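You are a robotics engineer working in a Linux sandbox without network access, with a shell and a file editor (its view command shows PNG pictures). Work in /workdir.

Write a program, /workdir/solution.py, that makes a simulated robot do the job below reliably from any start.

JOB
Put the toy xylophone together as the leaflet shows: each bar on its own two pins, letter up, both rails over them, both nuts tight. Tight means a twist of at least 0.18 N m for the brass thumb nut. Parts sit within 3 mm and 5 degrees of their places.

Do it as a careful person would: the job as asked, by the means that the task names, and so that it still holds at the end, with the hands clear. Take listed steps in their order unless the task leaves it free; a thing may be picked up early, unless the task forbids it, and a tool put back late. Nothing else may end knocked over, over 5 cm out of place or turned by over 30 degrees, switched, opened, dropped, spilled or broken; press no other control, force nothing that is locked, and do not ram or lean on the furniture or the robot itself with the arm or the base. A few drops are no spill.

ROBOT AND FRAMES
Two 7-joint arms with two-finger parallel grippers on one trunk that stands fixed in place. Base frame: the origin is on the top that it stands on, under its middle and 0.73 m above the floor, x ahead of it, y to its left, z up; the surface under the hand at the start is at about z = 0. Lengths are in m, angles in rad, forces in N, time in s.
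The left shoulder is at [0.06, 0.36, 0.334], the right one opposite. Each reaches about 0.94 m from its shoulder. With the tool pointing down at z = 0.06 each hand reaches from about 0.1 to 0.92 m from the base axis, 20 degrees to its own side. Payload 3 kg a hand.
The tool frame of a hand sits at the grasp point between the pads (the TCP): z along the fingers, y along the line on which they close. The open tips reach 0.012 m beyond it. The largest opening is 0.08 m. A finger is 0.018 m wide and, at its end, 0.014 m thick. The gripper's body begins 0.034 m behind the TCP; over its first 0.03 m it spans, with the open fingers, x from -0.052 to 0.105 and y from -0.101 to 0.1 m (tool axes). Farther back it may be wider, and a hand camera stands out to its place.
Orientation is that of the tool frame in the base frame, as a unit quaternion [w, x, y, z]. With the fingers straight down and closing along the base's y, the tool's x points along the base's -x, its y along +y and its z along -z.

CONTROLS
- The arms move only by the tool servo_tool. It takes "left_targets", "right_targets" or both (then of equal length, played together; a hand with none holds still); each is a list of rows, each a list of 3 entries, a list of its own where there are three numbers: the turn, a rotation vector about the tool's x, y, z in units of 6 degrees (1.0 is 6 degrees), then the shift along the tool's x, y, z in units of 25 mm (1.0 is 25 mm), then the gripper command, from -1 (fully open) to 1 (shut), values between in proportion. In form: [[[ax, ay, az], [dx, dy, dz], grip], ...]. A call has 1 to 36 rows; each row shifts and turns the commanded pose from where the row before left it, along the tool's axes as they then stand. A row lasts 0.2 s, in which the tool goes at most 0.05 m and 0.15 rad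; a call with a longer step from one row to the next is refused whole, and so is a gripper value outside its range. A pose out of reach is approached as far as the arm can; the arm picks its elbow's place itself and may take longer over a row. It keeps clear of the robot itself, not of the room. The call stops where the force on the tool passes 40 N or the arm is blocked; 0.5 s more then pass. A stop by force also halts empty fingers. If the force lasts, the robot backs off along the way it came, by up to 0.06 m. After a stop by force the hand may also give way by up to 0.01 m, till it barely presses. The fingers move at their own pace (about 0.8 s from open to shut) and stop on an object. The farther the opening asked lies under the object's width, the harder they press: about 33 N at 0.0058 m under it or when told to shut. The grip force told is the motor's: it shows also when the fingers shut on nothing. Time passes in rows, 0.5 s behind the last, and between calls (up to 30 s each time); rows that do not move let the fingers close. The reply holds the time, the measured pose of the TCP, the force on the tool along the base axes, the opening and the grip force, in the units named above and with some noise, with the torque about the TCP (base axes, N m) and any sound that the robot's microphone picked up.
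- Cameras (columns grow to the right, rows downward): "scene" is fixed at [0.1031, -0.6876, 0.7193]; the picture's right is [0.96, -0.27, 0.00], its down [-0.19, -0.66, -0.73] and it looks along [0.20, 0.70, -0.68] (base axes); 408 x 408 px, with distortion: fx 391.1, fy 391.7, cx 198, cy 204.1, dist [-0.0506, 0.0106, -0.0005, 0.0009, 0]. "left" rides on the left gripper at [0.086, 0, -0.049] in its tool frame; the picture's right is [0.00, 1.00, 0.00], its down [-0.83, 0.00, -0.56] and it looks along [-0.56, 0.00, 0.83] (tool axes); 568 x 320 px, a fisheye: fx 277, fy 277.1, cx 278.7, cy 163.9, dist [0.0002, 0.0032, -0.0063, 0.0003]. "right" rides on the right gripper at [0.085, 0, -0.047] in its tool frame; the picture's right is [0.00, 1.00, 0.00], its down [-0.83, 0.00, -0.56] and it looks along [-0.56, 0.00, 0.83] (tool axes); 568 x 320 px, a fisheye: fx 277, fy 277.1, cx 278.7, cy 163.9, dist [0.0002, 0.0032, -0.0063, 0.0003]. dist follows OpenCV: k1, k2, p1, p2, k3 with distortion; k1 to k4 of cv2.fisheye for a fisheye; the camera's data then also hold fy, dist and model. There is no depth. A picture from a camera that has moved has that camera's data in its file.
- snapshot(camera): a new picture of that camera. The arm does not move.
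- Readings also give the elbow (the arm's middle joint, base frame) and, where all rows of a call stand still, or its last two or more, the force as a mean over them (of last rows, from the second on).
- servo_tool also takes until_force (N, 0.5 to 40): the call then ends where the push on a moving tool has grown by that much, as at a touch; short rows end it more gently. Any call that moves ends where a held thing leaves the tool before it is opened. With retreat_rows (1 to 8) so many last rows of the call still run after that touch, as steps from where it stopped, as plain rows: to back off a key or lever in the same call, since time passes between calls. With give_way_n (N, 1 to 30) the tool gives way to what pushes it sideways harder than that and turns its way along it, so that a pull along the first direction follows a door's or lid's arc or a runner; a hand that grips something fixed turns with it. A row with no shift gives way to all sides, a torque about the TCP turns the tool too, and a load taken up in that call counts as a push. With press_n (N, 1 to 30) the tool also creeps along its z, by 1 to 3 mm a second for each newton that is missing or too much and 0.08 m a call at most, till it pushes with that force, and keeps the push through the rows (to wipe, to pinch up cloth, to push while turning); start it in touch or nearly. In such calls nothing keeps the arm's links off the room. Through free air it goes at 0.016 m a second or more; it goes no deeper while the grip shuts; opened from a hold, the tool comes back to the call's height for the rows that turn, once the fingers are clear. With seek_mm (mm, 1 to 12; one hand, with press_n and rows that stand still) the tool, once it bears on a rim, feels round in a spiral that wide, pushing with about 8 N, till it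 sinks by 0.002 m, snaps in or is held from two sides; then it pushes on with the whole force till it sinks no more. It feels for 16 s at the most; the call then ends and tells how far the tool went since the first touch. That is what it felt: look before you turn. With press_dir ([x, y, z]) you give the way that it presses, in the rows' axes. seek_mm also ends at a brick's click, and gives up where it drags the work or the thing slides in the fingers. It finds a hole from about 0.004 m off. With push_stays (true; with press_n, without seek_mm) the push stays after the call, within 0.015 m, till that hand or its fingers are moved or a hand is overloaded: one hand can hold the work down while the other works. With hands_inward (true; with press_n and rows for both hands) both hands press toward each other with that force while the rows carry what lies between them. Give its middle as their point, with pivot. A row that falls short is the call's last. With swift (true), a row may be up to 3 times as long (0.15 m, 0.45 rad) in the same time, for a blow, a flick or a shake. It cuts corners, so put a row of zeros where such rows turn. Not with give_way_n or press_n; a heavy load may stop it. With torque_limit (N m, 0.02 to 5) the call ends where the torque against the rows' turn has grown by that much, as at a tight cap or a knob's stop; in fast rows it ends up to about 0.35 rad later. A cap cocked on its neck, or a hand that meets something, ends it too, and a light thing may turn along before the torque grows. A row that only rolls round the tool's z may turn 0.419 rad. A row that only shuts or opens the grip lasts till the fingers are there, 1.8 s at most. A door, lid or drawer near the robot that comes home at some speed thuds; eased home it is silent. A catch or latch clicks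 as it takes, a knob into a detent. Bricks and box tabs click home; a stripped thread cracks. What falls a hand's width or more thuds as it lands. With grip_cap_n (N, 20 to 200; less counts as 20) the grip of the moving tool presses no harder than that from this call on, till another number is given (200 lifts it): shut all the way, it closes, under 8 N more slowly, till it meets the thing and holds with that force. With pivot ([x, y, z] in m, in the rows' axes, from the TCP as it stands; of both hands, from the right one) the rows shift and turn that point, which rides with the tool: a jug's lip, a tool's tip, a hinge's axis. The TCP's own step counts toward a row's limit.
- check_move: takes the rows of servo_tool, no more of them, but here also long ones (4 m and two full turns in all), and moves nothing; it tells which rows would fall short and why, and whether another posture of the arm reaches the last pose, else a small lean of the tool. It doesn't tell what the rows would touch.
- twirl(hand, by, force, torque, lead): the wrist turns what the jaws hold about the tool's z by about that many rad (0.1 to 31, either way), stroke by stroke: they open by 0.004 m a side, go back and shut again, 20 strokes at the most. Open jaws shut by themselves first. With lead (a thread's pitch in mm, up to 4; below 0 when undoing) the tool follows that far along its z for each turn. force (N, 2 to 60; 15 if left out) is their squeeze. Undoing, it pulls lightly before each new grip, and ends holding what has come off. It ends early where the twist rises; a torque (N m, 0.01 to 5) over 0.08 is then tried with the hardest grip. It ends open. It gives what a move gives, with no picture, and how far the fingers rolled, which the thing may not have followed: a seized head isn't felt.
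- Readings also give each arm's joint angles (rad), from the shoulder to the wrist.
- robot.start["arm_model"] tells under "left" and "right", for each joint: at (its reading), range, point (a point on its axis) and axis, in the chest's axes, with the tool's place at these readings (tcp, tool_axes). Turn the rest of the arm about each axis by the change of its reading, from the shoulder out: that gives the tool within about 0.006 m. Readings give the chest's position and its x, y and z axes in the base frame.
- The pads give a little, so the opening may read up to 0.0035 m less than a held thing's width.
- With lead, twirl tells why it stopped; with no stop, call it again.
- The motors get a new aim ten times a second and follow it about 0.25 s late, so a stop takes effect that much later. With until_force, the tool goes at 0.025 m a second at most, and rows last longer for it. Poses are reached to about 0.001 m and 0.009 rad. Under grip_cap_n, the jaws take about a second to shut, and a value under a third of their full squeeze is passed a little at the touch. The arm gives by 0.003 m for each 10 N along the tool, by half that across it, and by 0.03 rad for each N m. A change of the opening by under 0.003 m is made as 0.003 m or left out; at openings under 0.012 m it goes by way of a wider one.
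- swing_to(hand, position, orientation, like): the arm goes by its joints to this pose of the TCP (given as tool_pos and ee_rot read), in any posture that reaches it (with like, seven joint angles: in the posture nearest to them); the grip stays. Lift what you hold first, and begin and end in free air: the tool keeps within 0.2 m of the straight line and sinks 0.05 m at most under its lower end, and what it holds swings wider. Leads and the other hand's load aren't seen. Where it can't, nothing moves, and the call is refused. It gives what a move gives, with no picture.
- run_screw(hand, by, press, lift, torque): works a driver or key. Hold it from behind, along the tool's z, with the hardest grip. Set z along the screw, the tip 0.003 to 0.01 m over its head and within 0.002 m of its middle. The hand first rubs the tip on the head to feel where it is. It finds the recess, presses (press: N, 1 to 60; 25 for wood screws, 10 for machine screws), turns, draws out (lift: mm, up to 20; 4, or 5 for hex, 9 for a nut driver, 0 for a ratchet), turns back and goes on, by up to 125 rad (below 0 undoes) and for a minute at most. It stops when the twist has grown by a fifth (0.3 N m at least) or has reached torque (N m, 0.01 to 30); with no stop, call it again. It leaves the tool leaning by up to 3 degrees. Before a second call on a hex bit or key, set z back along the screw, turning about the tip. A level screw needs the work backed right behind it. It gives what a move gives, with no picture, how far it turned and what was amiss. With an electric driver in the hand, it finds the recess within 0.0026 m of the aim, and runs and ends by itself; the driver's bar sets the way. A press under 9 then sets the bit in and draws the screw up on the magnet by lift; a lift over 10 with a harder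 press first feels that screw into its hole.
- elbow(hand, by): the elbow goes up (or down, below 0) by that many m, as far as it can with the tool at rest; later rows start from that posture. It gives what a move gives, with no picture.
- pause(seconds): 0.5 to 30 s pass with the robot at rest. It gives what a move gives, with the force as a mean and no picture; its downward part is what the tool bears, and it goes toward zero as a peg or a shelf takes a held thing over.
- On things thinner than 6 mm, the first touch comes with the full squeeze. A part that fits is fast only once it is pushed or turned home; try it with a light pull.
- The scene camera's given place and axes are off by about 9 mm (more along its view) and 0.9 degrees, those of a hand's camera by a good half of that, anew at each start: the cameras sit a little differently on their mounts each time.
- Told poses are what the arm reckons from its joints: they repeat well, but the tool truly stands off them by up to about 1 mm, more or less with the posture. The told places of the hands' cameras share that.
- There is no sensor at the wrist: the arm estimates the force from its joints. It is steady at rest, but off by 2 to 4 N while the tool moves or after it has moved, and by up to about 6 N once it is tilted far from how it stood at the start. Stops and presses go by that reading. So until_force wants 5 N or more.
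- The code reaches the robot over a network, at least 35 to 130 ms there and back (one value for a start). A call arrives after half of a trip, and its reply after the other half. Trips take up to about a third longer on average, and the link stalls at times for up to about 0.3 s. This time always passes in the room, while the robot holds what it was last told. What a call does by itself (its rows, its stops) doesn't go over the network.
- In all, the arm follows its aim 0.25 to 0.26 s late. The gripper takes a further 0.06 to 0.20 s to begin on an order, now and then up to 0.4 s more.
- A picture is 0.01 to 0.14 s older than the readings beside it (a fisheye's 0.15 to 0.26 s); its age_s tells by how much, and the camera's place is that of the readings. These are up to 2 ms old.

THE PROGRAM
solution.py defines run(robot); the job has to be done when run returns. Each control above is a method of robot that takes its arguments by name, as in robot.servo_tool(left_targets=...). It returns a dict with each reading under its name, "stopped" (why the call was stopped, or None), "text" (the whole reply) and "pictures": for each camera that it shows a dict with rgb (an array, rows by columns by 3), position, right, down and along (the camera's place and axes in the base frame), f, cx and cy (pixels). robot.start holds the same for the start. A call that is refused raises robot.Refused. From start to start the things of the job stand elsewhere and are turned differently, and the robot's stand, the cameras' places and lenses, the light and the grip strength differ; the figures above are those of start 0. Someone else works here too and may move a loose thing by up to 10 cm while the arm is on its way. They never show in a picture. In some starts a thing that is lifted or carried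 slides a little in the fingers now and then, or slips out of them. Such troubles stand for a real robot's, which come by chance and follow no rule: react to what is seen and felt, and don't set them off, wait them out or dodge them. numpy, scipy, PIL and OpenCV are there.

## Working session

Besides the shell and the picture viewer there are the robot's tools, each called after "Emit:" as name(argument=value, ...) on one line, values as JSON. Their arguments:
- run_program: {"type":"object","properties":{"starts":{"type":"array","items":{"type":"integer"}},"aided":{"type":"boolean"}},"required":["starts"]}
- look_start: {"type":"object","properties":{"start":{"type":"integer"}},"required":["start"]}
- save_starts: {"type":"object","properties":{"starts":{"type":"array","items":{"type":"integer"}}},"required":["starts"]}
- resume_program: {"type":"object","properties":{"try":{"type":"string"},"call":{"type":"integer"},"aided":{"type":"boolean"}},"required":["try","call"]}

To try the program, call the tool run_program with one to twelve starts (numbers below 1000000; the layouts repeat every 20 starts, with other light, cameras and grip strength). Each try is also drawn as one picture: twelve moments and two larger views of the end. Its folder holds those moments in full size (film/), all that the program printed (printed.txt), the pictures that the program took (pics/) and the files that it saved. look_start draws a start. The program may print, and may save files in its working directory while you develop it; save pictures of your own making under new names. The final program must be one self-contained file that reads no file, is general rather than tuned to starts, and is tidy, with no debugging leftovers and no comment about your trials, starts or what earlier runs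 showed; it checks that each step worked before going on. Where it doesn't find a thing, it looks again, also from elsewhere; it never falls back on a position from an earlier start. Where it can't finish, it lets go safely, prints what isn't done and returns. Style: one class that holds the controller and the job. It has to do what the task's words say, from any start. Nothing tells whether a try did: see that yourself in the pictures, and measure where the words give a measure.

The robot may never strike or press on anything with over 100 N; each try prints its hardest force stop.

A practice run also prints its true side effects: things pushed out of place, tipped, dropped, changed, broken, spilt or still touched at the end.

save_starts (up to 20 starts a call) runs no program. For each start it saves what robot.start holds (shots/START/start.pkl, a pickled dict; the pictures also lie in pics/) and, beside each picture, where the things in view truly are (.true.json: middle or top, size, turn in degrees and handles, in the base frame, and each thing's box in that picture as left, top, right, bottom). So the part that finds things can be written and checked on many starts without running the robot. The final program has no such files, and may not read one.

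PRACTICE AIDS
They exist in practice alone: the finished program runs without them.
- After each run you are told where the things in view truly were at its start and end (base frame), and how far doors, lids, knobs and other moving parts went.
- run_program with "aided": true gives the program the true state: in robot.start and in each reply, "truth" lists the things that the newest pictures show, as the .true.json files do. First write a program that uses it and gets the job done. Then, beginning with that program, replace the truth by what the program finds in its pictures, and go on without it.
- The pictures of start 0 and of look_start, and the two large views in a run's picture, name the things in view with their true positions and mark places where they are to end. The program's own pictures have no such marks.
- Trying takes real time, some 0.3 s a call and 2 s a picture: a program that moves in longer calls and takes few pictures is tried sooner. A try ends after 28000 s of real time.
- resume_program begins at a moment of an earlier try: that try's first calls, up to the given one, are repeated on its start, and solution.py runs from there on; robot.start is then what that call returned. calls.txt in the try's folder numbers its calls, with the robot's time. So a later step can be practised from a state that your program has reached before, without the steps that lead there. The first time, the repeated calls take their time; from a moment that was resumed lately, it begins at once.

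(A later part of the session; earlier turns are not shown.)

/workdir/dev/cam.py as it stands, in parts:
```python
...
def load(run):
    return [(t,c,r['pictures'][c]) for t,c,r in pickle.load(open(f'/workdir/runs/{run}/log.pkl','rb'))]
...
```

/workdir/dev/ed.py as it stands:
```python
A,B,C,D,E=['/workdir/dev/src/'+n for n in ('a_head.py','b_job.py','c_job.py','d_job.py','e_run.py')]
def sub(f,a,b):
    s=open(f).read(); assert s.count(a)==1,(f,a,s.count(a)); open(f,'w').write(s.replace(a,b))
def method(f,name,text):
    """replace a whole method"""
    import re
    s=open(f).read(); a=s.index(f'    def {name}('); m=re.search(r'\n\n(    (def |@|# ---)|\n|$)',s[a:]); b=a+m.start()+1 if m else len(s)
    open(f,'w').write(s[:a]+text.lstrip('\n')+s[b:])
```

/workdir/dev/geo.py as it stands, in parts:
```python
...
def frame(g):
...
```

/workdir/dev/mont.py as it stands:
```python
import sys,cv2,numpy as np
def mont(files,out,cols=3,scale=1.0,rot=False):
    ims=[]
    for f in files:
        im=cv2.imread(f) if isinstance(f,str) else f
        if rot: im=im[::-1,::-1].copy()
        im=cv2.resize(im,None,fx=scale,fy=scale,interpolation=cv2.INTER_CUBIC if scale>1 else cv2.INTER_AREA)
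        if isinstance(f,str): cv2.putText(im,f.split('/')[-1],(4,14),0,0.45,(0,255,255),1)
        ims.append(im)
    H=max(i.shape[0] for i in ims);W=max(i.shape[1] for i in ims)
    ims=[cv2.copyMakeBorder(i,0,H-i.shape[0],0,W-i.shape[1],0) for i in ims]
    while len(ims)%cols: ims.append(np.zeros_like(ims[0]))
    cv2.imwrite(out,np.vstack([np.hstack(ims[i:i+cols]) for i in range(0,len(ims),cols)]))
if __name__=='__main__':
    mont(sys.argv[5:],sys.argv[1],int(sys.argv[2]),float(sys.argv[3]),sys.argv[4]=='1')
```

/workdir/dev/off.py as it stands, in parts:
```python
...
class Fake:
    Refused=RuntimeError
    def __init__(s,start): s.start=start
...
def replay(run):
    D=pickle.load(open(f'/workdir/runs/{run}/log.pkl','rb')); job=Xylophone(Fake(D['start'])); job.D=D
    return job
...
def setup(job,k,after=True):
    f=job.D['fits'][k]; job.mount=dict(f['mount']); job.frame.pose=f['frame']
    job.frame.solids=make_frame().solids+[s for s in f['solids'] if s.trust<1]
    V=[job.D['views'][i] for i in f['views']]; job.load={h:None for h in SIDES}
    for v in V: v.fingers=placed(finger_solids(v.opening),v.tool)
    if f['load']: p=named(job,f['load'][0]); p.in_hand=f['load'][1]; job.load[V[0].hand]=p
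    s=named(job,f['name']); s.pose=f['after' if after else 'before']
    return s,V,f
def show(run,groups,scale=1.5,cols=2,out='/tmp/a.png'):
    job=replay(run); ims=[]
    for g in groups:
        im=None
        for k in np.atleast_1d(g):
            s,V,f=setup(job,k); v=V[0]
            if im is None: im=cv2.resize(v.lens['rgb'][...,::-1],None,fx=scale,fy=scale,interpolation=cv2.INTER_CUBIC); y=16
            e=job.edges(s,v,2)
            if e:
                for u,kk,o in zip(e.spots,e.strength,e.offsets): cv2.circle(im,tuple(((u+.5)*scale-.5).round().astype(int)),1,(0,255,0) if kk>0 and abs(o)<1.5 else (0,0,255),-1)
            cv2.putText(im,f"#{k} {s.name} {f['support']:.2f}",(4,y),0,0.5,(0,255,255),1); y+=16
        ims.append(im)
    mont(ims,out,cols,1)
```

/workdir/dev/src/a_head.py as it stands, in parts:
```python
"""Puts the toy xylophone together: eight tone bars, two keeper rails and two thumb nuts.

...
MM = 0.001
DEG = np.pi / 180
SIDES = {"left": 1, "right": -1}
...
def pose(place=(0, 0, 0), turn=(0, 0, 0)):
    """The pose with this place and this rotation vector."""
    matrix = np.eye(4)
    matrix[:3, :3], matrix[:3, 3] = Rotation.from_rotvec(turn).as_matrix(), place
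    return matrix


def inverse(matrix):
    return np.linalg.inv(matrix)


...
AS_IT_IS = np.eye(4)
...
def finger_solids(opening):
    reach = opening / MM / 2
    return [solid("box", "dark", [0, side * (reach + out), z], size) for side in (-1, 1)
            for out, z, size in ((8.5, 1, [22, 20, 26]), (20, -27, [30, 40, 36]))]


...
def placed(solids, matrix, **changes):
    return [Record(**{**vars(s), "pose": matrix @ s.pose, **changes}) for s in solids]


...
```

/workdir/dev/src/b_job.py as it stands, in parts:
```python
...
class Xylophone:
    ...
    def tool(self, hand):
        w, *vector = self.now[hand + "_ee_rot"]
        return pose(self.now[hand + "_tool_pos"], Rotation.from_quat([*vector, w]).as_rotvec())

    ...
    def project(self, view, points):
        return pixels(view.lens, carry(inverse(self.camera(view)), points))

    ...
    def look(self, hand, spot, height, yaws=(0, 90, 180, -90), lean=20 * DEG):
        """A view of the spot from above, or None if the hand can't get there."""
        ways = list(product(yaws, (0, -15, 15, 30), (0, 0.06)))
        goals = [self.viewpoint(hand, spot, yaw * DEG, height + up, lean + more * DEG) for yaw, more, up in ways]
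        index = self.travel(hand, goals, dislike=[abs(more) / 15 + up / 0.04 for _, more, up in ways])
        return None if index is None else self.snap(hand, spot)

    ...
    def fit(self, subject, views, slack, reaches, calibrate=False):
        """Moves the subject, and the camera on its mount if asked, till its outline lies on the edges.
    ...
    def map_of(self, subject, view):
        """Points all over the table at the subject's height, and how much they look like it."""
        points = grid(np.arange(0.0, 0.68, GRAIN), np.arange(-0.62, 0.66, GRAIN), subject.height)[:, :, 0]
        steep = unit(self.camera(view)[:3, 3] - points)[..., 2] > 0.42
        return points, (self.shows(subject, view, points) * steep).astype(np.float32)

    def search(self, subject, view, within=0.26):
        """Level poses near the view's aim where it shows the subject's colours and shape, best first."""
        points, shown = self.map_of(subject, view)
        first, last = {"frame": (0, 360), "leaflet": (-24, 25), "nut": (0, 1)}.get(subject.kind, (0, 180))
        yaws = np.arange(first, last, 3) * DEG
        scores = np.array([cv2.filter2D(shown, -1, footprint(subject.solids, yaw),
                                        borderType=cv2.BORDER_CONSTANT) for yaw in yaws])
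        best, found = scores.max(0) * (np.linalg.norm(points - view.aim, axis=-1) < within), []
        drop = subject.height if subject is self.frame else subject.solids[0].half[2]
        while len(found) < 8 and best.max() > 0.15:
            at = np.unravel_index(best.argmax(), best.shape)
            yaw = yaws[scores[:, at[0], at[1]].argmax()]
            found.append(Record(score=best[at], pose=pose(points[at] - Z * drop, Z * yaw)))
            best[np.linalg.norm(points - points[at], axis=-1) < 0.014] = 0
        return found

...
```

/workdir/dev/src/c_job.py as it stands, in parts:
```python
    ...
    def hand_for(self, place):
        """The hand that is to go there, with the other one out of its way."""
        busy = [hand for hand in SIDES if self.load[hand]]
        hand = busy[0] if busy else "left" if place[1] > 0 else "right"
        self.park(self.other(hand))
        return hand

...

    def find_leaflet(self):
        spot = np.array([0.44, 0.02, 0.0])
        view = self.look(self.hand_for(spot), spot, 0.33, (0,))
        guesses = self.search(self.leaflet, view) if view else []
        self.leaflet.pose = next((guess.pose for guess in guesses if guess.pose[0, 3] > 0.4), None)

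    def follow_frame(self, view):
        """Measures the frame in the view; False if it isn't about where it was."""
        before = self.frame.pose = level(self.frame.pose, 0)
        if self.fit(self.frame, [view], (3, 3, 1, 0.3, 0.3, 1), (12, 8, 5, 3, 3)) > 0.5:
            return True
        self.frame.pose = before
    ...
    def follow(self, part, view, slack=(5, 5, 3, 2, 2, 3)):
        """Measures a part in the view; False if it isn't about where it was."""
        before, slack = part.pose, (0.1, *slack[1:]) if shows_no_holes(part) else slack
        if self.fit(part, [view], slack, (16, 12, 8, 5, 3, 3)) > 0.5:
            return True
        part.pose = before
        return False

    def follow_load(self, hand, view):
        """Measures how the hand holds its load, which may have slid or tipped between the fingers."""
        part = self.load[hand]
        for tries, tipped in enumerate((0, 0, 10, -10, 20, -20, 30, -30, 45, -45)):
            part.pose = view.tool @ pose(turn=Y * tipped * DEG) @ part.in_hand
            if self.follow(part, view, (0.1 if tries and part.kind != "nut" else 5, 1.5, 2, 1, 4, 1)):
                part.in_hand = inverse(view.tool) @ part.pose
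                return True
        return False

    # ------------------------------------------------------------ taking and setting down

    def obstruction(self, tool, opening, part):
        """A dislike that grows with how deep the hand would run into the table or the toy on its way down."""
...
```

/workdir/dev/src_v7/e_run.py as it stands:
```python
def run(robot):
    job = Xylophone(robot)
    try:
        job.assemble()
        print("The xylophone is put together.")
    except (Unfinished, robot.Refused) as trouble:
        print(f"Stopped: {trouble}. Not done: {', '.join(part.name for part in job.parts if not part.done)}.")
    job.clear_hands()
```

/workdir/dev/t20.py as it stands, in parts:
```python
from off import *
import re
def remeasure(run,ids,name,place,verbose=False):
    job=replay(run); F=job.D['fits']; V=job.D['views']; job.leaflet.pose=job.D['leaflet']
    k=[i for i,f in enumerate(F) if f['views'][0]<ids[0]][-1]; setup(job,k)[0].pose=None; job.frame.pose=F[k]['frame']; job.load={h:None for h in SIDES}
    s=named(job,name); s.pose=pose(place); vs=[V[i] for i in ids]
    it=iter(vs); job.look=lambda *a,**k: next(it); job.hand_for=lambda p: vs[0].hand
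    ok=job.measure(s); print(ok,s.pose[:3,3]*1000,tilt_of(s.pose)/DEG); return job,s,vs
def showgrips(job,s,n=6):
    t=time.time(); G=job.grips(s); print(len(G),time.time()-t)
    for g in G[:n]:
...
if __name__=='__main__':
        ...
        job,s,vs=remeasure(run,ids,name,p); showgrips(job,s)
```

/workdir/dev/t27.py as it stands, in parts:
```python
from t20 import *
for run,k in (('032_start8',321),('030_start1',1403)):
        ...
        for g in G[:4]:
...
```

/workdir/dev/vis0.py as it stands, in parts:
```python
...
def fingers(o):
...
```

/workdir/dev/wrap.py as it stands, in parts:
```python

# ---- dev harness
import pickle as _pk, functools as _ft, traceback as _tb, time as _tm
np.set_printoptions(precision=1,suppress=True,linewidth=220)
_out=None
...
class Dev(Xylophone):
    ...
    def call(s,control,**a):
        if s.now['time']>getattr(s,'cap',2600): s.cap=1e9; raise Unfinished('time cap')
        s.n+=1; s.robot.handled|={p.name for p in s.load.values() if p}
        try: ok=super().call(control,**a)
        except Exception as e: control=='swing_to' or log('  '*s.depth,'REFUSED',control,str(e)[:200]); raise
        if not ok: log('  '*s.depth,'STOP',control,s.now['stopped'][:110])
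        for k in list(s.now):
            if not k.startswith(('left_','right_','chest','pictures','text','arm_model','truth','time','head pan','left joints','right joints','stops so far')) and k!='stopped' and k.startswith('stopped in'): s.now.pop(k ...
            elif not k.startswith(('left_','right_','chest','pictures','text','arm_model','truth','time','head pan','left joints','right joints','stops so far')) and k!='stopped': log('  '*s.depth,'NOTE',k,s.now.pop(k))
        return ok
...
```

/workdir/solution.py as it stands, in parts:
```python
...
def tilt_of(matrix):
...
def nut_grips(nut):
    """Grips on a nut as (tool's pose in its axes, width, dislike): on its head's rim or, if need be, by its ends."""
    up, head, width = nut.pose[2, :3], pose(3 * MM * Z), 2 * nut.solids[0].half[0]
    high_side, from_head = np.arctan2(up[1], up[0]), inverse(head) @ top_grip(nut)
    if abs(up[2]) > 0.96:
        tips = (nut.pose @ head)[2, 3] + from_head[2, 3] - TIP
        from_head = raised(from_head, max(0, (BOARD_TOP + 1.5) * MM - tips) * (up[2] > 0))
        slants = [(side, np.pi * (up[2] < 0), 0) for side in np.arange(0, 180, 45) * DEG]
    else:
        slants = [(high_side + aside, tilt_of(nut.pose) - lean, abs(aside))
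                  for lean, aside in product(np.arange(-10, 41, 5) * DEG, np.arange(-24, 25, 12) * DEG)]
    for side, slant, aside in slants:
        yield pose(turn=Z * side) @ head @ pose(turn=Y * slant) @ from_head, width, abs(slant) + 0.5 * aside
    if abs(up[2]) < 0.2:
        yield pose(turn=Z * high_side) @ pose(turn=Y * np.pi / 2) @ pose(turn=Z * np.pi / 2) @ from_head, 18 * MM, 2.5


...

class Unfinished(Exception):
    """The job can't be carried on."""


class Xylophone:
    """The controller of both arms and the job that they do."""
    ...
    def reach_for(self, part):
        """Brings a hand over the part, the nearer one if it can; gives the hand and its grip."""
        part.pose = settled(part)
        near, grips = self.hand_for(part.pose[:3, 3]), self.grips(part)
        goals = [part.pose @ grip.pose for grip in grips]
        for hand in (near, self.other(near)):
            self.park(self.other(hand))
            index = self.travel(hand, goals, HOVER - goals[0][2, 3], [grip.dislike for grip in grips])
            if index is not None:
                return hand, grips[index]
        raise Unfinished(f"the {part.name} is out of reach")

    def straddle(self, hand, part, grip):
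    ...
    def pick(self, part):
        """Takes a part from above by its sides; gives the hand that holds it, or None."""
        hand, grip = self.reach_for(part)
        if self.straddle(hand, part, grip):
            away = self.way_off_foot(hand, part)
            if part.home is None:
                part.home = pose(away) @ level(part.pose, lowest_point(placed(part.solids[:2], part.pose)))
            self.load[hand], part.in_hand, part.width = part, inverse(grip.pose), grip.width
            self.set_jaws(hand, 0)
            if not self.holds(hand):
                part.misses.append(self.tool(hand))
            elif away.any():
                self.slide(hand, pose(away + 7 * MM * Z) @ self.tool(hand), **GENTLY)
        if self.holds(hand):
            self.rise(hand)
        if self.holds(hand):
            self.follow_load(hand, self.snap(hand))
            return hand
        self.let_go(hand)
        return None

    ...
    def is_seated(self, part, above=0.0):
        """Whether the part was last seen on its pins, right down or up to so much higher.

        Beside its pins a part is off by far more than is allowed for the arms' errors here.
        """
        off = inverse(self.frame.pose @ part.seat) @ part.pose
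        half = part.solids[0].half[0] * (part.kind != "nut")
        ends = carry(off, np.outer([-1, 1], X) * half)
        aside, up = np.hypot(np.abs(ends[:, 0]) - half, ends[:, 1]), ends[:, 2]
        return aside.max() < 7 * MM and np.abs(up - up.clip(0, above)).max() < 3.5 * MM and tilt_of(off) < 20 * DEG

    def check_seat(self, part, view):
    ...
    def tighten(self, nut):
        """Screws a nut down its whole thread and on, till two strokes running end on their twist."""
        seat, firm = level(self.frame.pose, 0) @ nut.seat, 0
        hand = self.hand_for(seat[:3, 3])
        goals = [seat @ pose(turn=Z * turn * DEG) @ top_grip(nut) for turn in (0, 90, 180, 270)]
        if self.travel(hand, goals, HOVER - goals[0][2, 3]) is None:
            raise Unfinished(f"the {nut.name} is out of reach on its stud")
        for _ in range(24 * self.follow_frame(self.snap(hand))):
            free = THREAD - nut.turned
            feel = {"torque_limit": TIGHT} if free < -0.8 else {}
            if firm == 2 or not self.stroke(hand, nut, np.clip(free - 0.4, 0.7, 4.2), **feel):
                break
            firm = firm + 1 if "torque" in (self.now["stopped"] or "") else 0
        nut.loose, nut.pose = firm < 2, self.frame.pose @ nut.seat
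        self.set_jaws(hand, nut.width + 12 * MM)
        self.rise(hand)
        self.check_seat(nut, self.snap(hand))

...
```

```bash
cd /workdir/dev; cat > t29.py <<'E'
from off import *
job=replay('033_start20'); job.leaflet.pose=job.D['leaflet']
for k in (231,242,253):
    s,V,f=setup(job,k,False); v=V[0]; ih=s.in_hand
    for x in (0,-4,4):
      for z in (0,3,6,9):
        s.pose=v.tool@pose([x*MM,0,z*MM])@ih
        a=job.fit(s,[v],(5,1.5,2,1,4,1),(16,12,8,5,3,3)); print(k,x,z,round(a,2),((inverse(v.tool)@s.pose)[:3,3]-ih[:3,3])*1000,'|',end='')
      print()
E
python3 t29.py
```

```text
231 0 0 0.24 [ 1.17 -0.7   0.95] |231 0 3 0.87 [ 1.37 -0.76  6.06] |231 0 6 0.91 [ 0.35 -0.6   6.8 ] |231 0 9 0.91 [-0.63 -0.52  7.48] |
231 -4 0 0.31 [-4.8   0.05 -0.99] |231 -4 3 0.23 [-3.31 -0.63  3.33] |231 -4 6 0.9 [-1.62 -0.64  8.01] |231 -4 9 0.88 [-2.71 -0.57  8.75] |
231 4 0 0.24 [ 5.91 -0.98  1.23] |231 4 3 0.7 [ 4.59 -0.7   4.34] |231 4 6 0.79 [ 2.75 -0.51  5.42] |231 4 9 0.84 [ 1.46 -0.41  6.23] |
242 0 0 0.19 [ 1.38 -0.83  1.19] |242 0 3 0.88 [ 1.52 -0.76  6.35] |242 0 6 0.91 [ 0.58 -0.66  7.05] |242 0 9 0.92 [-0.36 -0.55  7.72] |
242 -4 0 0.41 [-4.21 -0.55 -0.92] |242 -4 3 0.2 [-3.04 -0.75  3.57] |242 -4 6 0.91 [-1.3  -0.66  8.21] |242 -4 9 0.89 [-2.36 -0.6   8.95] |
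242 4 0 0.27 [ 5.97 -0.82  1.47] |242 4 3 0.74 [ 4.41 -0.73  4.75] |242 4 6 0.81 [ 2.79 -0.55  5.75] |242 4 9 0.86 [ 1.63 -0.49  6.51] |
253 0 0 0.2 [ 1.38 -0.89  0.98] |253 0 3 0.88 [ 1.39 -0.88  6.07] |253 0 6 0.91 [ 0.43 -0.78  6.78] |253 0 9 0.91 [-0.54 -0.7   7.45] |
253 -4 0 0.06 [-5.07  0.88 -0.43] |253 -4 3 0.19 [-3.14 -0.78  3.39] |253 -4 6 0.9 [-1.56 -0.82  7.98] |253 -4 9 0.88 [-2.7  -0.74  8.75] |
253 4 0 0.27 [ 5.77 -0.76  1.28] |253 4 3 0.67 [ 4.85 -1.03  4.22] |253 4 6 0.79 [ 2.86 -0.75  5.37] |253 4 9 0.78 [ 1.55 -0.34  6.22] |
```

```bash
cd /workdir/dev; sed -n 629,700p ../runs/033_start28/out.txt | grep -v "swing\|TRUTH\|fit#" | cut -c1-130 | head -60; cat > t30.py <<'E'
from off import *
job=replay('033_start28'); job.leaflet.pose=job.D['leaflet']; F=job.D['fits']; V=job.D['views']
ids=[v.id for v in V if v.aim is not None and v.tool[2,3]>0.2 and v.id>90]
ims=[]
for i in ids:
    k=[j for j,f in enumerate(F) if f['views'][0]<=i and f['name']=='frame'][-1]; setup(job,k); job.frame.pose=F[k]['after']
    v=V[i]; v.fingers=placed(finger_solids(v.opening),v.tool); n=job.nuts[1]; n.pose=None
    G=job.search(n,v); print(i,v.aim,[(g.pose[:2,3].round(3).tolist(),round(float(g.score),2)) for g in G[:4]])
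    im=v.lens['rgb'][...,::-1].copy()
    for g in G[:3]:
        u=job.project(v,g.pose[:3,3]).astype(int); cv2.circle(im,tuple(u),16,(0,0,255),1); cv2.putText(im,f'{g.score:.2f}',tuple(u+16),0,0.45,(0,255,255),1)
    ims.append(im)
mont(ims[:9],'/tmp/a.png',3,1)
E
python3 t30.py
```

```text
<put_on None
>put_on thumb nut t=848.9 n=582
  >locate thumb nut t=848.9 n=582
     travel left 8 [351.1  10.5 264.1] q [-0.8  1.   1.9  2.5 -1.3  1.3 -1.3] risk [0.] calls 1 cpu 0.4
    >measure thumb nut t=853.5 n=585
       travel left 8 [217.7   5.8 124.2] q [-0.6  1.1  1.5  2.6 -1.4  1.1 -2.2] risk [0.1] calls 1 cpu 0.4
       travel left 0 [217.8   4.3 124.9] q [-0.6  1.   1.5  2.6 -1.3  1.1  1.6] risk [0.2] calls 2 cpu 0.5
       travel left 8 [217.6   4.3 124.6] q [-0.6  1.1  1.5  2.6 -1.3  1.1  0.9] risk [0.1] calls 1 cpu 0.4
    <measure False
     travel left 0 [339.  299.7 264.4] q [-1.8  1.2  2.   2.7 -0.7  1.6  0.9] risk [0.1] calls 2 cpu 0.5
    >measure thumb nut t=875.6 n=599
       travel left 8 [450.6 230.5 124. ] q [-1.3  1.2  1.5  2.6 -1.4  1.2 -3.1] risk [0.4] calls 3 cpu 0.5
       travel left 0 [450.4 229.6 124.5] q [-1.3  1.1  1.5  2.6 -1.4  1.2  0.8] risk [0.1] calls 2 cpu 0.5
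       travel left 8 [450.2 229.3 124.2] q [-1.3  1.1  1.5  2.6 -1.4  1.2  0.1] risk [0.4] calls 1 cpu 0.5
    <measure False
     travel right 0 [ 340.4 -299.7  264.3] q [ 0.  -0.5  0.1  2.7  0.1  1.3  0.1] risk [0.1] calls 1 cpu 0.4
    >measure thumb nut t=908.2 n=617
       travel right 4 [ 229.  -108.6  104.3] q [ 0.6 -0.1  0.5  2.9  0.   0.6 -0.1] risk [0.6] calls 2 cpu 2.1
       slide True [ 229.  -108.6  115. ] err [-1.3 -0.2 -0.5] [0.16, -0.03, -0.0] F [-1.0, -0.5, -1.0] op 0.0227 q [ 0.6 -0.1  0.4
       travel right 12 [ 244.  -124.5  104.3] q [ 0.6 -0.1  0.3  2.9  0.3  0.6  0.2] risk [0.7] calls 2 cpu 1.7
       slide True [ 243.9 -124.2  115. ] err [-0.2 -0.2 -0.1] [-0.0, 0.0, 0.0] F [-1.2, -1.6, -0.1] op 0.0227 q [ 0.6 -0.1  0.3  2
       travel right 2 [237.5 -91.7 149.2] q [ 0.8 -0.2  0.2  2.8  0.   0.8 -3.3] risk [0.3] calls 3 cpu 1.4
    <measure False
     travel right 0 [ 210.1 -100.1  264.1] q [ 0.8 -0.6  0.1  2.8  0.4  1.2  0.7] risk [0.2] calls 2 cpu 0.5
    >measure thumb nut t=938.9 n=634
       travel left 8 [252.5  18.5 124. ] q [ 0.8 -0.   0.3  2.8  0.   0.4 -3.2] risk [0.3] calls 2 cpu 0.5
       travel left 0 [252.9  17.1 124.3] q [ 0.7 -0.   0.4  2.7  0.   0.4  0.6] risk [0.2] calls 2 cpu 0.5
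       travel left 8 [252.3  17.2 124.9] q [ 0.7 -0.   0.4  2.8  0.   0.4 -0.1] risk [0.2] calls 1 cpu 0.5
    <measure False
     travel left 0 [208.4  99.3 264.6] q [ 0.6 -0.6  0.3  2.8  0.4  1.2  0.6] risk [0.2] calls 2 cpu 0.5
    >measure thumb nut t=968.1 n=651
       travel right 4 [223.1 -99.1 104. ] q [ 0.6 -0.1  0.5  2.8  0.   0.6 -0.1] risk [0.6] calls 2 cpu 2.2
       slide True [222.9 -99.1 115. ] err [ 0.  -0.2 -0.1] [0.0, 0.02, 0.16] F [-0.5, -1.4, -1.2] op 0.0227 q [ 0.7 -0.1  0.4  2.8
       travel right 12 [ 238.4 -114.4  104.2] q [ 0.6 -0.1  0.3  2.9  0.3  0.6  0.3] risk [0.7] calls 2 cpu 1.7
       slide True [ 238.3 -114.4  115. ] err [0.2 0.  0.8] [0.11, 0.02, -0.01] F [-2.3, -0.3, -2.3] op 0.0227 q [ 0.6 -0.1  0.3  2
       travel right 2 [232.  -82.1 148.8] q [ 0.8 -0.2  0.2  2.8  0.   0.8 -3.3] risk [0.3] calls 3 cpu 1.4
    <measure False
     travel left 0 [468.6 248.8 264.6] q [ 0.  -0.1  0.2  2.3  0.1  1.3  0.2] risk [0.] calls 1 cpu 0.5
    >measure thumb nut t=1004.4 n=671
       travel left 8 [332.3  33.  124.2] q [ 0.4  0.1  0.5  2.6 -0.1  0.4 -3.3] risk [0.2] calls 2 cpu 0.5
       travel left 0 [332.7  31.3 124.8] q [ 0.4  0.1  0.5  2.6 -0.1  0.4  0.5] risk [0.1] calls 2 cpu 0.5
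       travel left 8 [332.3  31.8 124.5] q [ 0.3  0.1  0.5  2.6 -0.1  0.4 -0.2] risk [0.1] calls 1 cpu 0.5
    <measure False
     travel right 0 [ 469.2 -248.6  263.6] q [-0.  -0.1  0.2  2.3  0.1  1.3  0.2] risk [0.] calls 1 cpu 0.5
    >measure thumb nut t=1031.8 n=687
       travel right 2 [ 480.1 -290.6  148.4] q [ 0.  -0.   0.1  2.7  0.6  0.4 -1.5] risk [0.2] calls 2 cpu 1.5
102 [0.36 0.01 0.02] [([0.205, 0.002], 0.74), ([0.218, 0.01], 0.32), ([0.218, -0.005], 0.25), ([0.335, 0.057], 0.19)]
106 [0.33 0.3  0.02] [([0.45, 0.23], 0.18), ([0.342, 0.047], 0.18), ([0.448, 0.362], 0.17), ([0.45, 0.432], 0.16)]
110 [ 0.33 -0.3   0.02] [([0.215, -0.138], 0.19), ([0.465, -0.345], 0.17), ([0.468, -0.418], 0.17), ([0.468, -0.185], 0.16)]
114 [ 0.2  -0.1   0.02] [([0.26, 0.022], 0.69), ([0.245, 0.02], 0.22), ([0.225, 0.077], 0.18), ([0.352, 0.067], 0.18)]
118 [0.2  0.1  0.02] [([0.26, -0.015], 0.81), ([0.248, -0.008], 0.26), ([0.21, -0.128], 0.23), ([0.22, 0.055], 0.21)]
122 [0.46 0.25 0.02] [([0.332, 0.032], 0.19), ([0.332, 0.047], 0.18), ([0.508, 0.21], 0.18), ([0.352, 0.142], 0.16)]
126 [ 0.46 -0.25  0.02] [([0.503, -0.245], 0.8), ([0.508, -0.205], 0.18), ([0.598, -0.293], 0.17), ([0.598, -0.368], 0.16)]
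133 [ 0.33 -0.06  0.  ] [([0.228, 0.02], 0.62), ([0.238, 0.01], 0.35), ([0.468, -0.048], 0.3), ([0.452, -0.053], 0.28)]
140 [ 0.33 -0.06  0.  ] [([0.228, 0.02], 0.65), ([0.45, -0.053], 0.46), ([0.458, -0.065], 0.32), ([0.238, 0.01], 0.3)]
```

View /tmp/a.png

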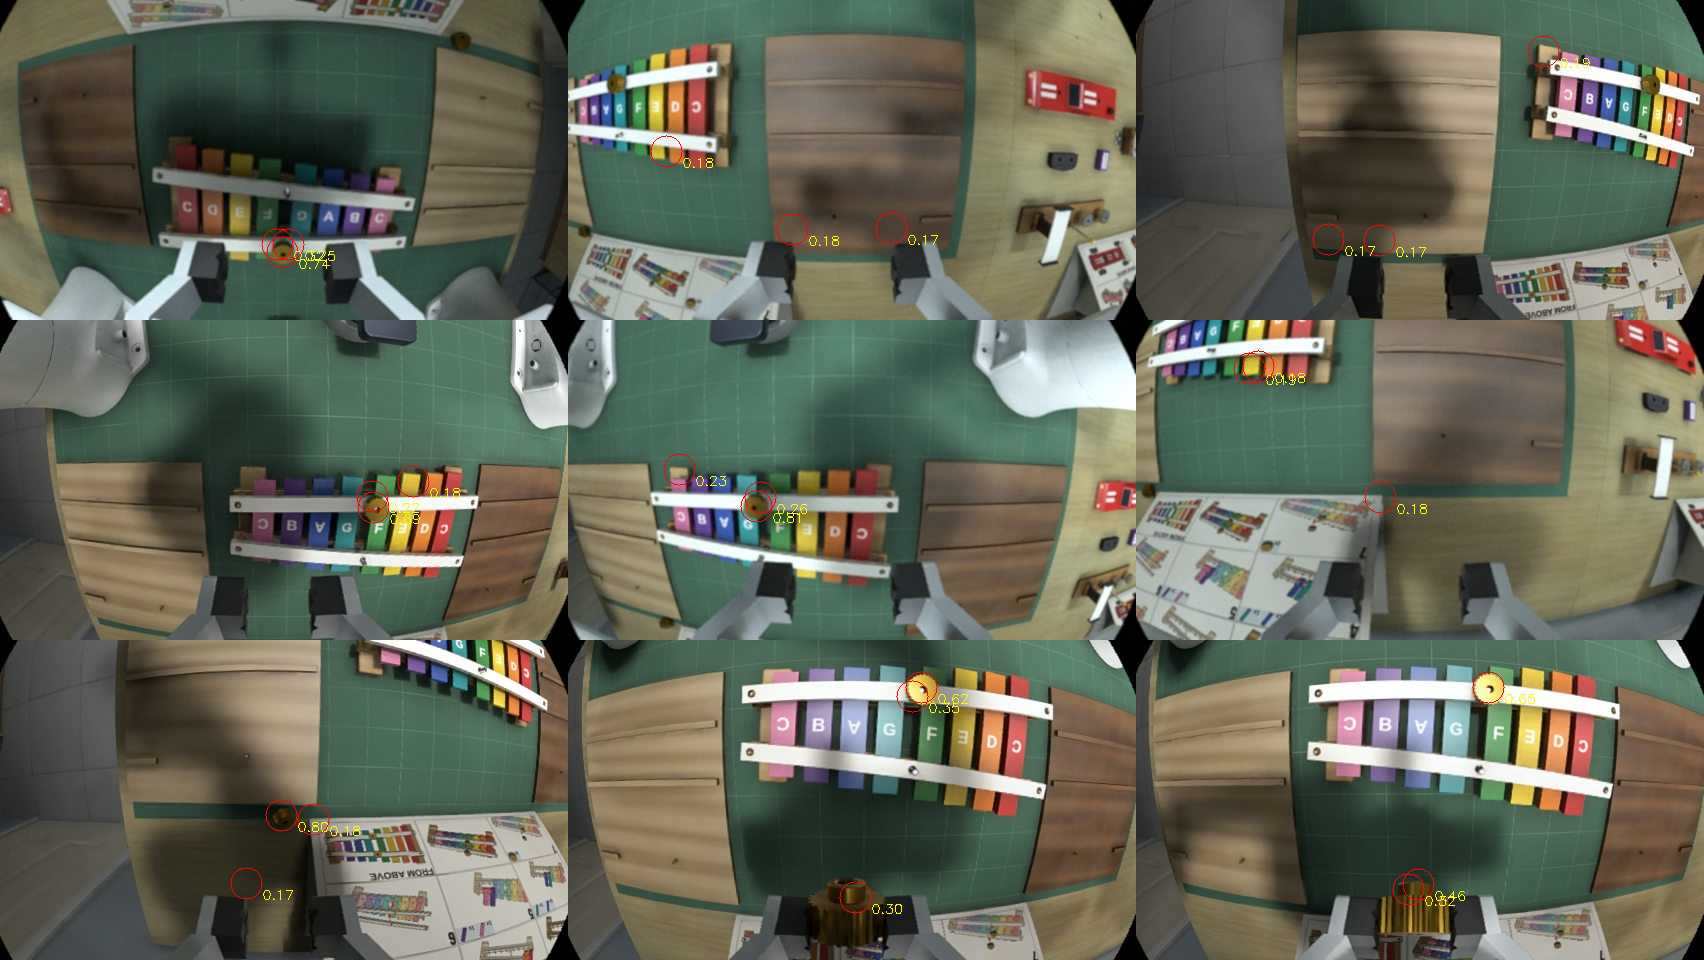

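```bash
cd /workdir/dev; python3 - <<'E'
from ed import *
sub(B,'''        points, shown = self.map_of(subject, view)
        first, last =''','''        points, shown = self.map_of(subject, view)
        if subject.kind == "nut":       # or any small hidden patch would pass for one
            shown[shown == 0] = -0.4
        first, last =''')
method(C,'follow_load','''
    def follow_load(self, hand, view):
        """Measures how the hand holds its load, which may have slid or tipped between the fingers."""
        part = self.load[hand]
        shifts = [AS_IT_IS, AS_IT_IS, pose(4 * MM * Z)]
        shifts += [pose(turn=Y * tipped * DEG) for tipped in (10, -10, 20, -20, 30, -30, 45, -45)]
        for tries, shift in enumerate(shifts):
            part.pose = view.tool @ shift @ part.in_hand
            if self.follow(part, view, (0.1 if tries and part.kind != "nut" else 5, 1.5, 2, 1, 4, 1)):
                part.in_hand = inverse(view.tool) @ part.pose
                return True
        return False
''')
method(C,'find_leaflet','''
    def find_leaflet(self):
        """Looks for the leaflet's foot; till that is found, the arms keep off the back of the table."""
        for y in (0.02, 0.14, -0.1):
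            spot = np.array([0.44, y, 0.0])
            view = self.look(self.hand_for(spot), spot, 0.33, (0,))
            for guess in self.search(self.leaflet, view) if view else []:
                if guess.pose[0, 3] > 0.4:
                    self.leaflet.pose = guess.pose
                    return
''')
E
cat > t31.py <<'E'
from off import *
import re
for run in sorted(glob.glob('/workdir/runs/033_*')+glob.glob('/workdir/runs/032_*')):
    run=run.split('/')[-1]
    job=replay(run); job.leaflet.pose=job.D['leaflet']; F=job.D['fits']; V=job.D['views']
    rails=[f['views'][0] for f in F if f['name']=='keeper rail' and f['load']]
    if not rails: continue
    ids=[v.id for v in V if v.aim is not None and v.tool[2,3]>0.24 and v.id>max(rails)]
    print(run,'leaflet',job.leaflet.pose[:2,3])
    for i in ids[:9]:
        ks=[j for j,f in enumerate(F) if f['views'][0]<=i and f['name']=='frame']; k=ks[-1]
        nxt=[j for j,f in enumerate(F) if f['views'][0]>i and f['name']=='frame']
        setup(job,nxt[0] if nxt else k); job.frame.pose=F[k]['after']; job.load={h:None for h in SIDES}
        v=V[i]; v.fingers=placed(finger_solids(v.opening),v.tool); n=job.nuts[1]; n.pose=None; job.nuts[0].pose=None
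        G=job.search(n,v); print('  ',i,v.aim[:2],[(g.pose[:2,3].round(3).tolist(),round(float(g.score),2)) for g in G[:3]])
E
python3 t31.py
```

```text
032_start0 leaflet [0.52 0.04]
   88 [0.35 0.3 ] [([0.455, 0.305], 0.85), ([0.41, 0.062], 0.27), ([0.258, 0.062], 0.18)]
   89 [ 0.35 -0.3 ] [([0.492, -0.283], 0.72), ([0.48, -0.29], 0.23)]
032_start1 leaflet [ 0.48 -0.  ]
   118 [0.35 0.3 ] [([0.405, 0.32], 0.83), ([0.415, 0.31], 0.17), ([0.415, 0.33], 0.17)]
   119 [ 0.35 -0.3 ] [([0.348, -0.303], 0.86), ([0.335, -0.295], 0.16)]
032_start12 leaflet [ 0.46 -0.04]
   104 [0.35 0.3 ] [([0.432, 0.302], 0.82), ([0.4, 0.542], 0.29), ([0.422, 0.292], 0.16)]
   105 [ 0.35 -0.3 ] [([0.372, -0.25], 0.88), ([0.245, -0.19], 0.18), ([0.36, -0.243], 0.17)]
032_start8 leaflet [ 0.51 -0.  ]
   98 [0.35 0.3 ] [([0.482, 0.31], 0.8), ([0.473, 0.32], 0.2), ([0.473, 0.3], 0.17)]
   99 [ 0.35 -0.3 ] [([0.498, -0.248], 0.59), ([0.212, -0.138], 0.19)]
   108 [0.48 0.31] [([0.408, 0.35], 0.9), ([0.318, 0.475], 0.2), ([0.418, 0.36], 0.16)]
   134 [ 0.51 -0.25] [([0.503, -0.243], 0.7)]
   158 [ 0.51 -0.25] [([0.503, -0.243], 0.68)]
   166 [ 0.5  -0.24] [([0.503, -0.243], 0.67)]
   201 [ 0.28 -0.  ] [([0.232, 0.255], 0.53), ([0.135, -0.018], 0.44), ([0.17, 0.202], 0.41)]
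   202 [0.36 0.01] [([0.318, 0.262], 0.55), ([0.262, 0.2], 0.39), ([0.128, 0.035], 0.39)]
   203 [0.2 0.1] [([0.278, 0.017], 0.72), ([0.265, 0.025], 0.38), ([0.265, 0.01], 0.17)]
033_start20 leaflet [0.52 0.04]
   91 [0.35 0.3 ] [([0.452, 0.305], 0.85), ([0.442, 0.315], 0.18), ([0.462, 0.315], 0.17)]
   92 [ 0.35 -0.3 ] [([0.49, -0.285], 0.75), ([0.5, -0.275], 0.16)]
   123 [ 0.5  -0.28] [([0.568, -0.335], 0.85)]
033_start21 leaflet [ 0.48 -0.01]
   96 [0.35 0.3 ] [([0.405, 0.32], 0.86)]
   97 [ 0.35 -0.3 ] [([0.348, -0.303], 0.85), ([0.338, -0.293], 0.16)]
033_start25 leaflet [0.51 0.01]
   91 [0.35 0.3 ] []
   92 [ 0.35 -0.3 ] [([0.408, -0.348], 0.89), ([0.235, -0.128], 0.21), ([0.418, -0.338], 0.17)]
   105 [0.36 0.01] [([0.27, 0.162], 0.15), ([0.335, 0.015], 0.15)]
   109 [0.33 0.3 ] [([0.495, 0.325], 0.63)]
033_start26 leaflet [0.51 0.01]
   88 [0.35 0.3 ] []
   89 [ 0.35 -0.3 ] [([0.465, -0.288], 0.82)]
   119 [0.36 0.01] []
   123 [0.33 0.3 ] [([0.495, 0.26], 0.63)]
033_start27 leaflet [0.52 0.05]
   88 [0.35 0.3 ] [([0.505, 0.327], 0.55), ([0.52, 0.325], 0.2)]
   89 [ 0.35 -0.3 ] [([0.408, -0.32], 0.87), ([0.418, -0.33], 0.19)]
033_start28 leaflet [0.51 0.  ]
   88 [0.35 0.3 ] [([0.48, 0.31], 0.83), ([0.47, 0.32], 0.17), ([0.492, 0.317], 0.16)]
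   89 [ 0.35 -0.3 ] [([0.215, -0.138], 0.18)]
   102 [0.36 0.01] []
   106 [0.33 0.3 ] [([0.512, 0.332], 0.16), ([0.218, 0.15], 0.16)]
   110 [ 0.33 -0.3 ] [([0.215, -0.138], 0.19)]
   114 [ 0.2 -0.1] []
   118 [0.2 0.1] [([0.21, -0.128], 0.23)]
   122 [0.46 0.25] [([0.352, 0.142], 0.16)]
   126 [ 0.46 -0.25] [([0.503, -0.245], 0.8)]
033_start35 leaflet [0.52 0.03]
   88 [0.35 0.3 ] [([0.468, 0.182], 0.68), ([0.48, 0.175], 0.28)]
   89 [ 0.35 -0.3 ] [([0.405, -0.185], 0.84), ([0.413, -0.198], 0.17), ([0.398, -0.198], 0.16)]
```

```bash
cd /workdir/dev; python3 - <<'E'
from ed import *
import re
sub(A,'''        slants = [(side, np.pi * (up[2] < 0), 0) for side in np.arange(0, 180, 45) * DEG]
    else:
        slants = [(high_side + aside, tilt_of(nut.pose) - lean, abs(aside))
                  for lean, aside in product(np.arange(-10, 41, 5) * DEG, np.arange(-24, 25, 12) * DEG)]
    for side, slant, aside in slants:
        yield pose(turn=Z * side) @ head @ pose(turn=Y * slant) @ from_head, width, abs(slant) + 0.5 * aside
''','''        slants = [(side, np.pi * (up[2] < 0) + lean, 7 * abs(lean))
                  for side, lean in product(np.arange(0, 180, 45) * DEG, (0, -25 * DEG, 25 * DEG))]
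    else:
        slants = [(high_side + aside, tilt_of(nut.pose) - lean, abs(tilt_of(nut.pose) - lean) + 0.5 * abs(aside))
                  for lean, aside in product(np.arange(-10, 41, 5) * DEG, np.arange(-24, 25, 12) * DEG)]
    for side, slant, dislike in slants:
        yield pose(turn=Z * side) @ head @ pose(turn=Y * slant) @ from_head, width, dislike
''')
sub(C,'''"""Brings a hand over the part, the nearer one if it can; gives the hand and its grip."""''','''"""Brings a hand over the part, the nearer one if it can; gives the hand and its grip, or Nones."""''')
sub(C,'''        raise Unfinished(f"the {part.name} is out of reach")
''','''        part.misses.append(goals[0])
        return None, None
''')
sub(C,'''        hand, grip = self.reach_for(part)
        if self.straddle''','''        hand, grip = self.reach_for(part)
        if hand is None:
            return None
        if self.straddle''')
sub(D,'''            raise Unfinished(f"the {nut.name} is out of reach on its stud")
''','''            return
''')
sub(B,'''class Unfinished(Exception):
    """The job can't be carried on."""


''','')
for f in (B,C,D):
    s=open(f).read().replace('Unfinished','RuntimeError'); open(f,'w').write(s)
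sub(E,'except (Unfinished, robot.Refused) as trouble:','except Exception as trouble:        # whatever stopped the job, the hands have to let go')
s=open('wrap.py').read().replace('# ---- dev harness\n','# ---- dev harness\nUnfinished=RuntimeError\n'); open('wrap.py','w').write(s)
E
cat > final.sh <<'E'
#!/bin/bash
cd /workdir/dev; python3 - <<'P'
import glob
a,b,c,d,e=[open(f).read().strip('\n') for f in sorted(glob.glob('src/[a-e]_*.py'))]
open('/workdir/solution.py','w').write(a+'\n\n\n# ---------------------------------------------------------------- the robot\n\n'+b+'\n\n'+c+'\n\n'+d+'\n\n\n'+e+'\n')
P
python3 -m py_compile /workdir/solution.py
E
chmod +x final.sh; ./final.sh; cd ..; awk 'length>120{print FILENAME": "FNR": "length}' solution.py; python3 -m pyflakes solution.py 2>&1 | head; python3 - <<'E'
import ast,re,collections
s=open('/workdir/solution.py').read(); t=ast.parse(s)
names=[n.name for n in ast.walk(t) if isinstance(n,(ast.FunctionDef,ast.ClassDef))]+[x.id for n in t.body if isinstance(n,ast.Assign) for tg in n.targets for x in ast.walk(tg) if isinstance(x,ast.Name)]
for n in names:
    if len(re.findall(r'\b'+n+r'\b',s))<2: print('unused',n)
print(len(s.split('\n')))
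E
cd dev; python3 t27.py | head -6
```

```text
python3.13: No module named pyflakes
unused __init__
1440
leaflet [507.5  -0.    0. ] 0.0 nut [ 502.93 -242.85    9.86] in leaflet [  -4.57 -242.85    9.86] up [0.58 0.4  0.71]
13.37 yaw -146 lean [-10.   0.] inhand 55 tips 6.0 body 32 obst 12.24788597267053
13.45 yaw -139 lean [-11.   8.] inhand 55 tips 1.1 body 26 obst 12.164165722783038
13.78 yaw -153 lean [-11.  -8.] inhand 55 tips 1.1 body 26 obst 12.492832438188694
16.75 yaw -132 lean [-12.  17.] inhand 55 tips -3.7 body 16 obst 14.722045910878505
```

```bash
cd /workdir/dev; python3 - <<'E'
from ed import *
sub(D,'''        return aside.max() < 7 * MM and np.abs(up - up.clip(0, above)).max() < 3.5 * MM and tilt_of(off) < 20 * DEG
''','''        square = tilt_of(off) < 20 * DEG or part.kind == "nut" and part.turned > 0      # its thread holds it so
        return square and aside.max() < 7 * MM and np.abs(up - up.clip(0, above)).max() < 3.5 * MM
''')
E
./final.sh; cp -r src src_v8; cp ../solution.py final_v8.py; tail -14 ../solution.py; sed -n 522,540p ../solution.py
```

```text
            self.set_down(hand)
        for hand in SIDES:
            self.set_jaws(hand, 0.04)
            self.park(hand)


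def run(robot):
    job = Xylophone(robot)
    try:
        job.assemble()
        print("The xylophone is put together.")
    except Exception as trouble:        # whatever stopped the job, the hands have to let go
        print(f"Stopped: {trouble}. Not done: {', '.join(part.name for part in job.parts if not part.done)}.")
    job.clear_hands()
    return (np.linalg.norm(beyond.clip(0), axis=0) + beyond.max(0).clip(None, 0) - radii).min(1)


def ball_gaps(middles, radii, others, their_radii):
    """The least gap of each posture's balls to those others."""
    apart = np.linalg.norm(middles[:, :, None] - others[:, None], axis=3)
    return (apart - radii[:, None] - their_radii).min((1, 2))


# ---------------------------------------------------------------- the robot

class Xylophone:
    """The controller of both arms and the job that they do."""

    def __init__(self, robot):
        self.robot, self.now = robot, dict(robot.start)
        self.chance, self.refused, self.fell_short = np.random.default_rng(0), [], []
        chest = pose(self.now["chest position"])
        chest[:3, :3] = np.transpose(self.now["chest axes"])
```

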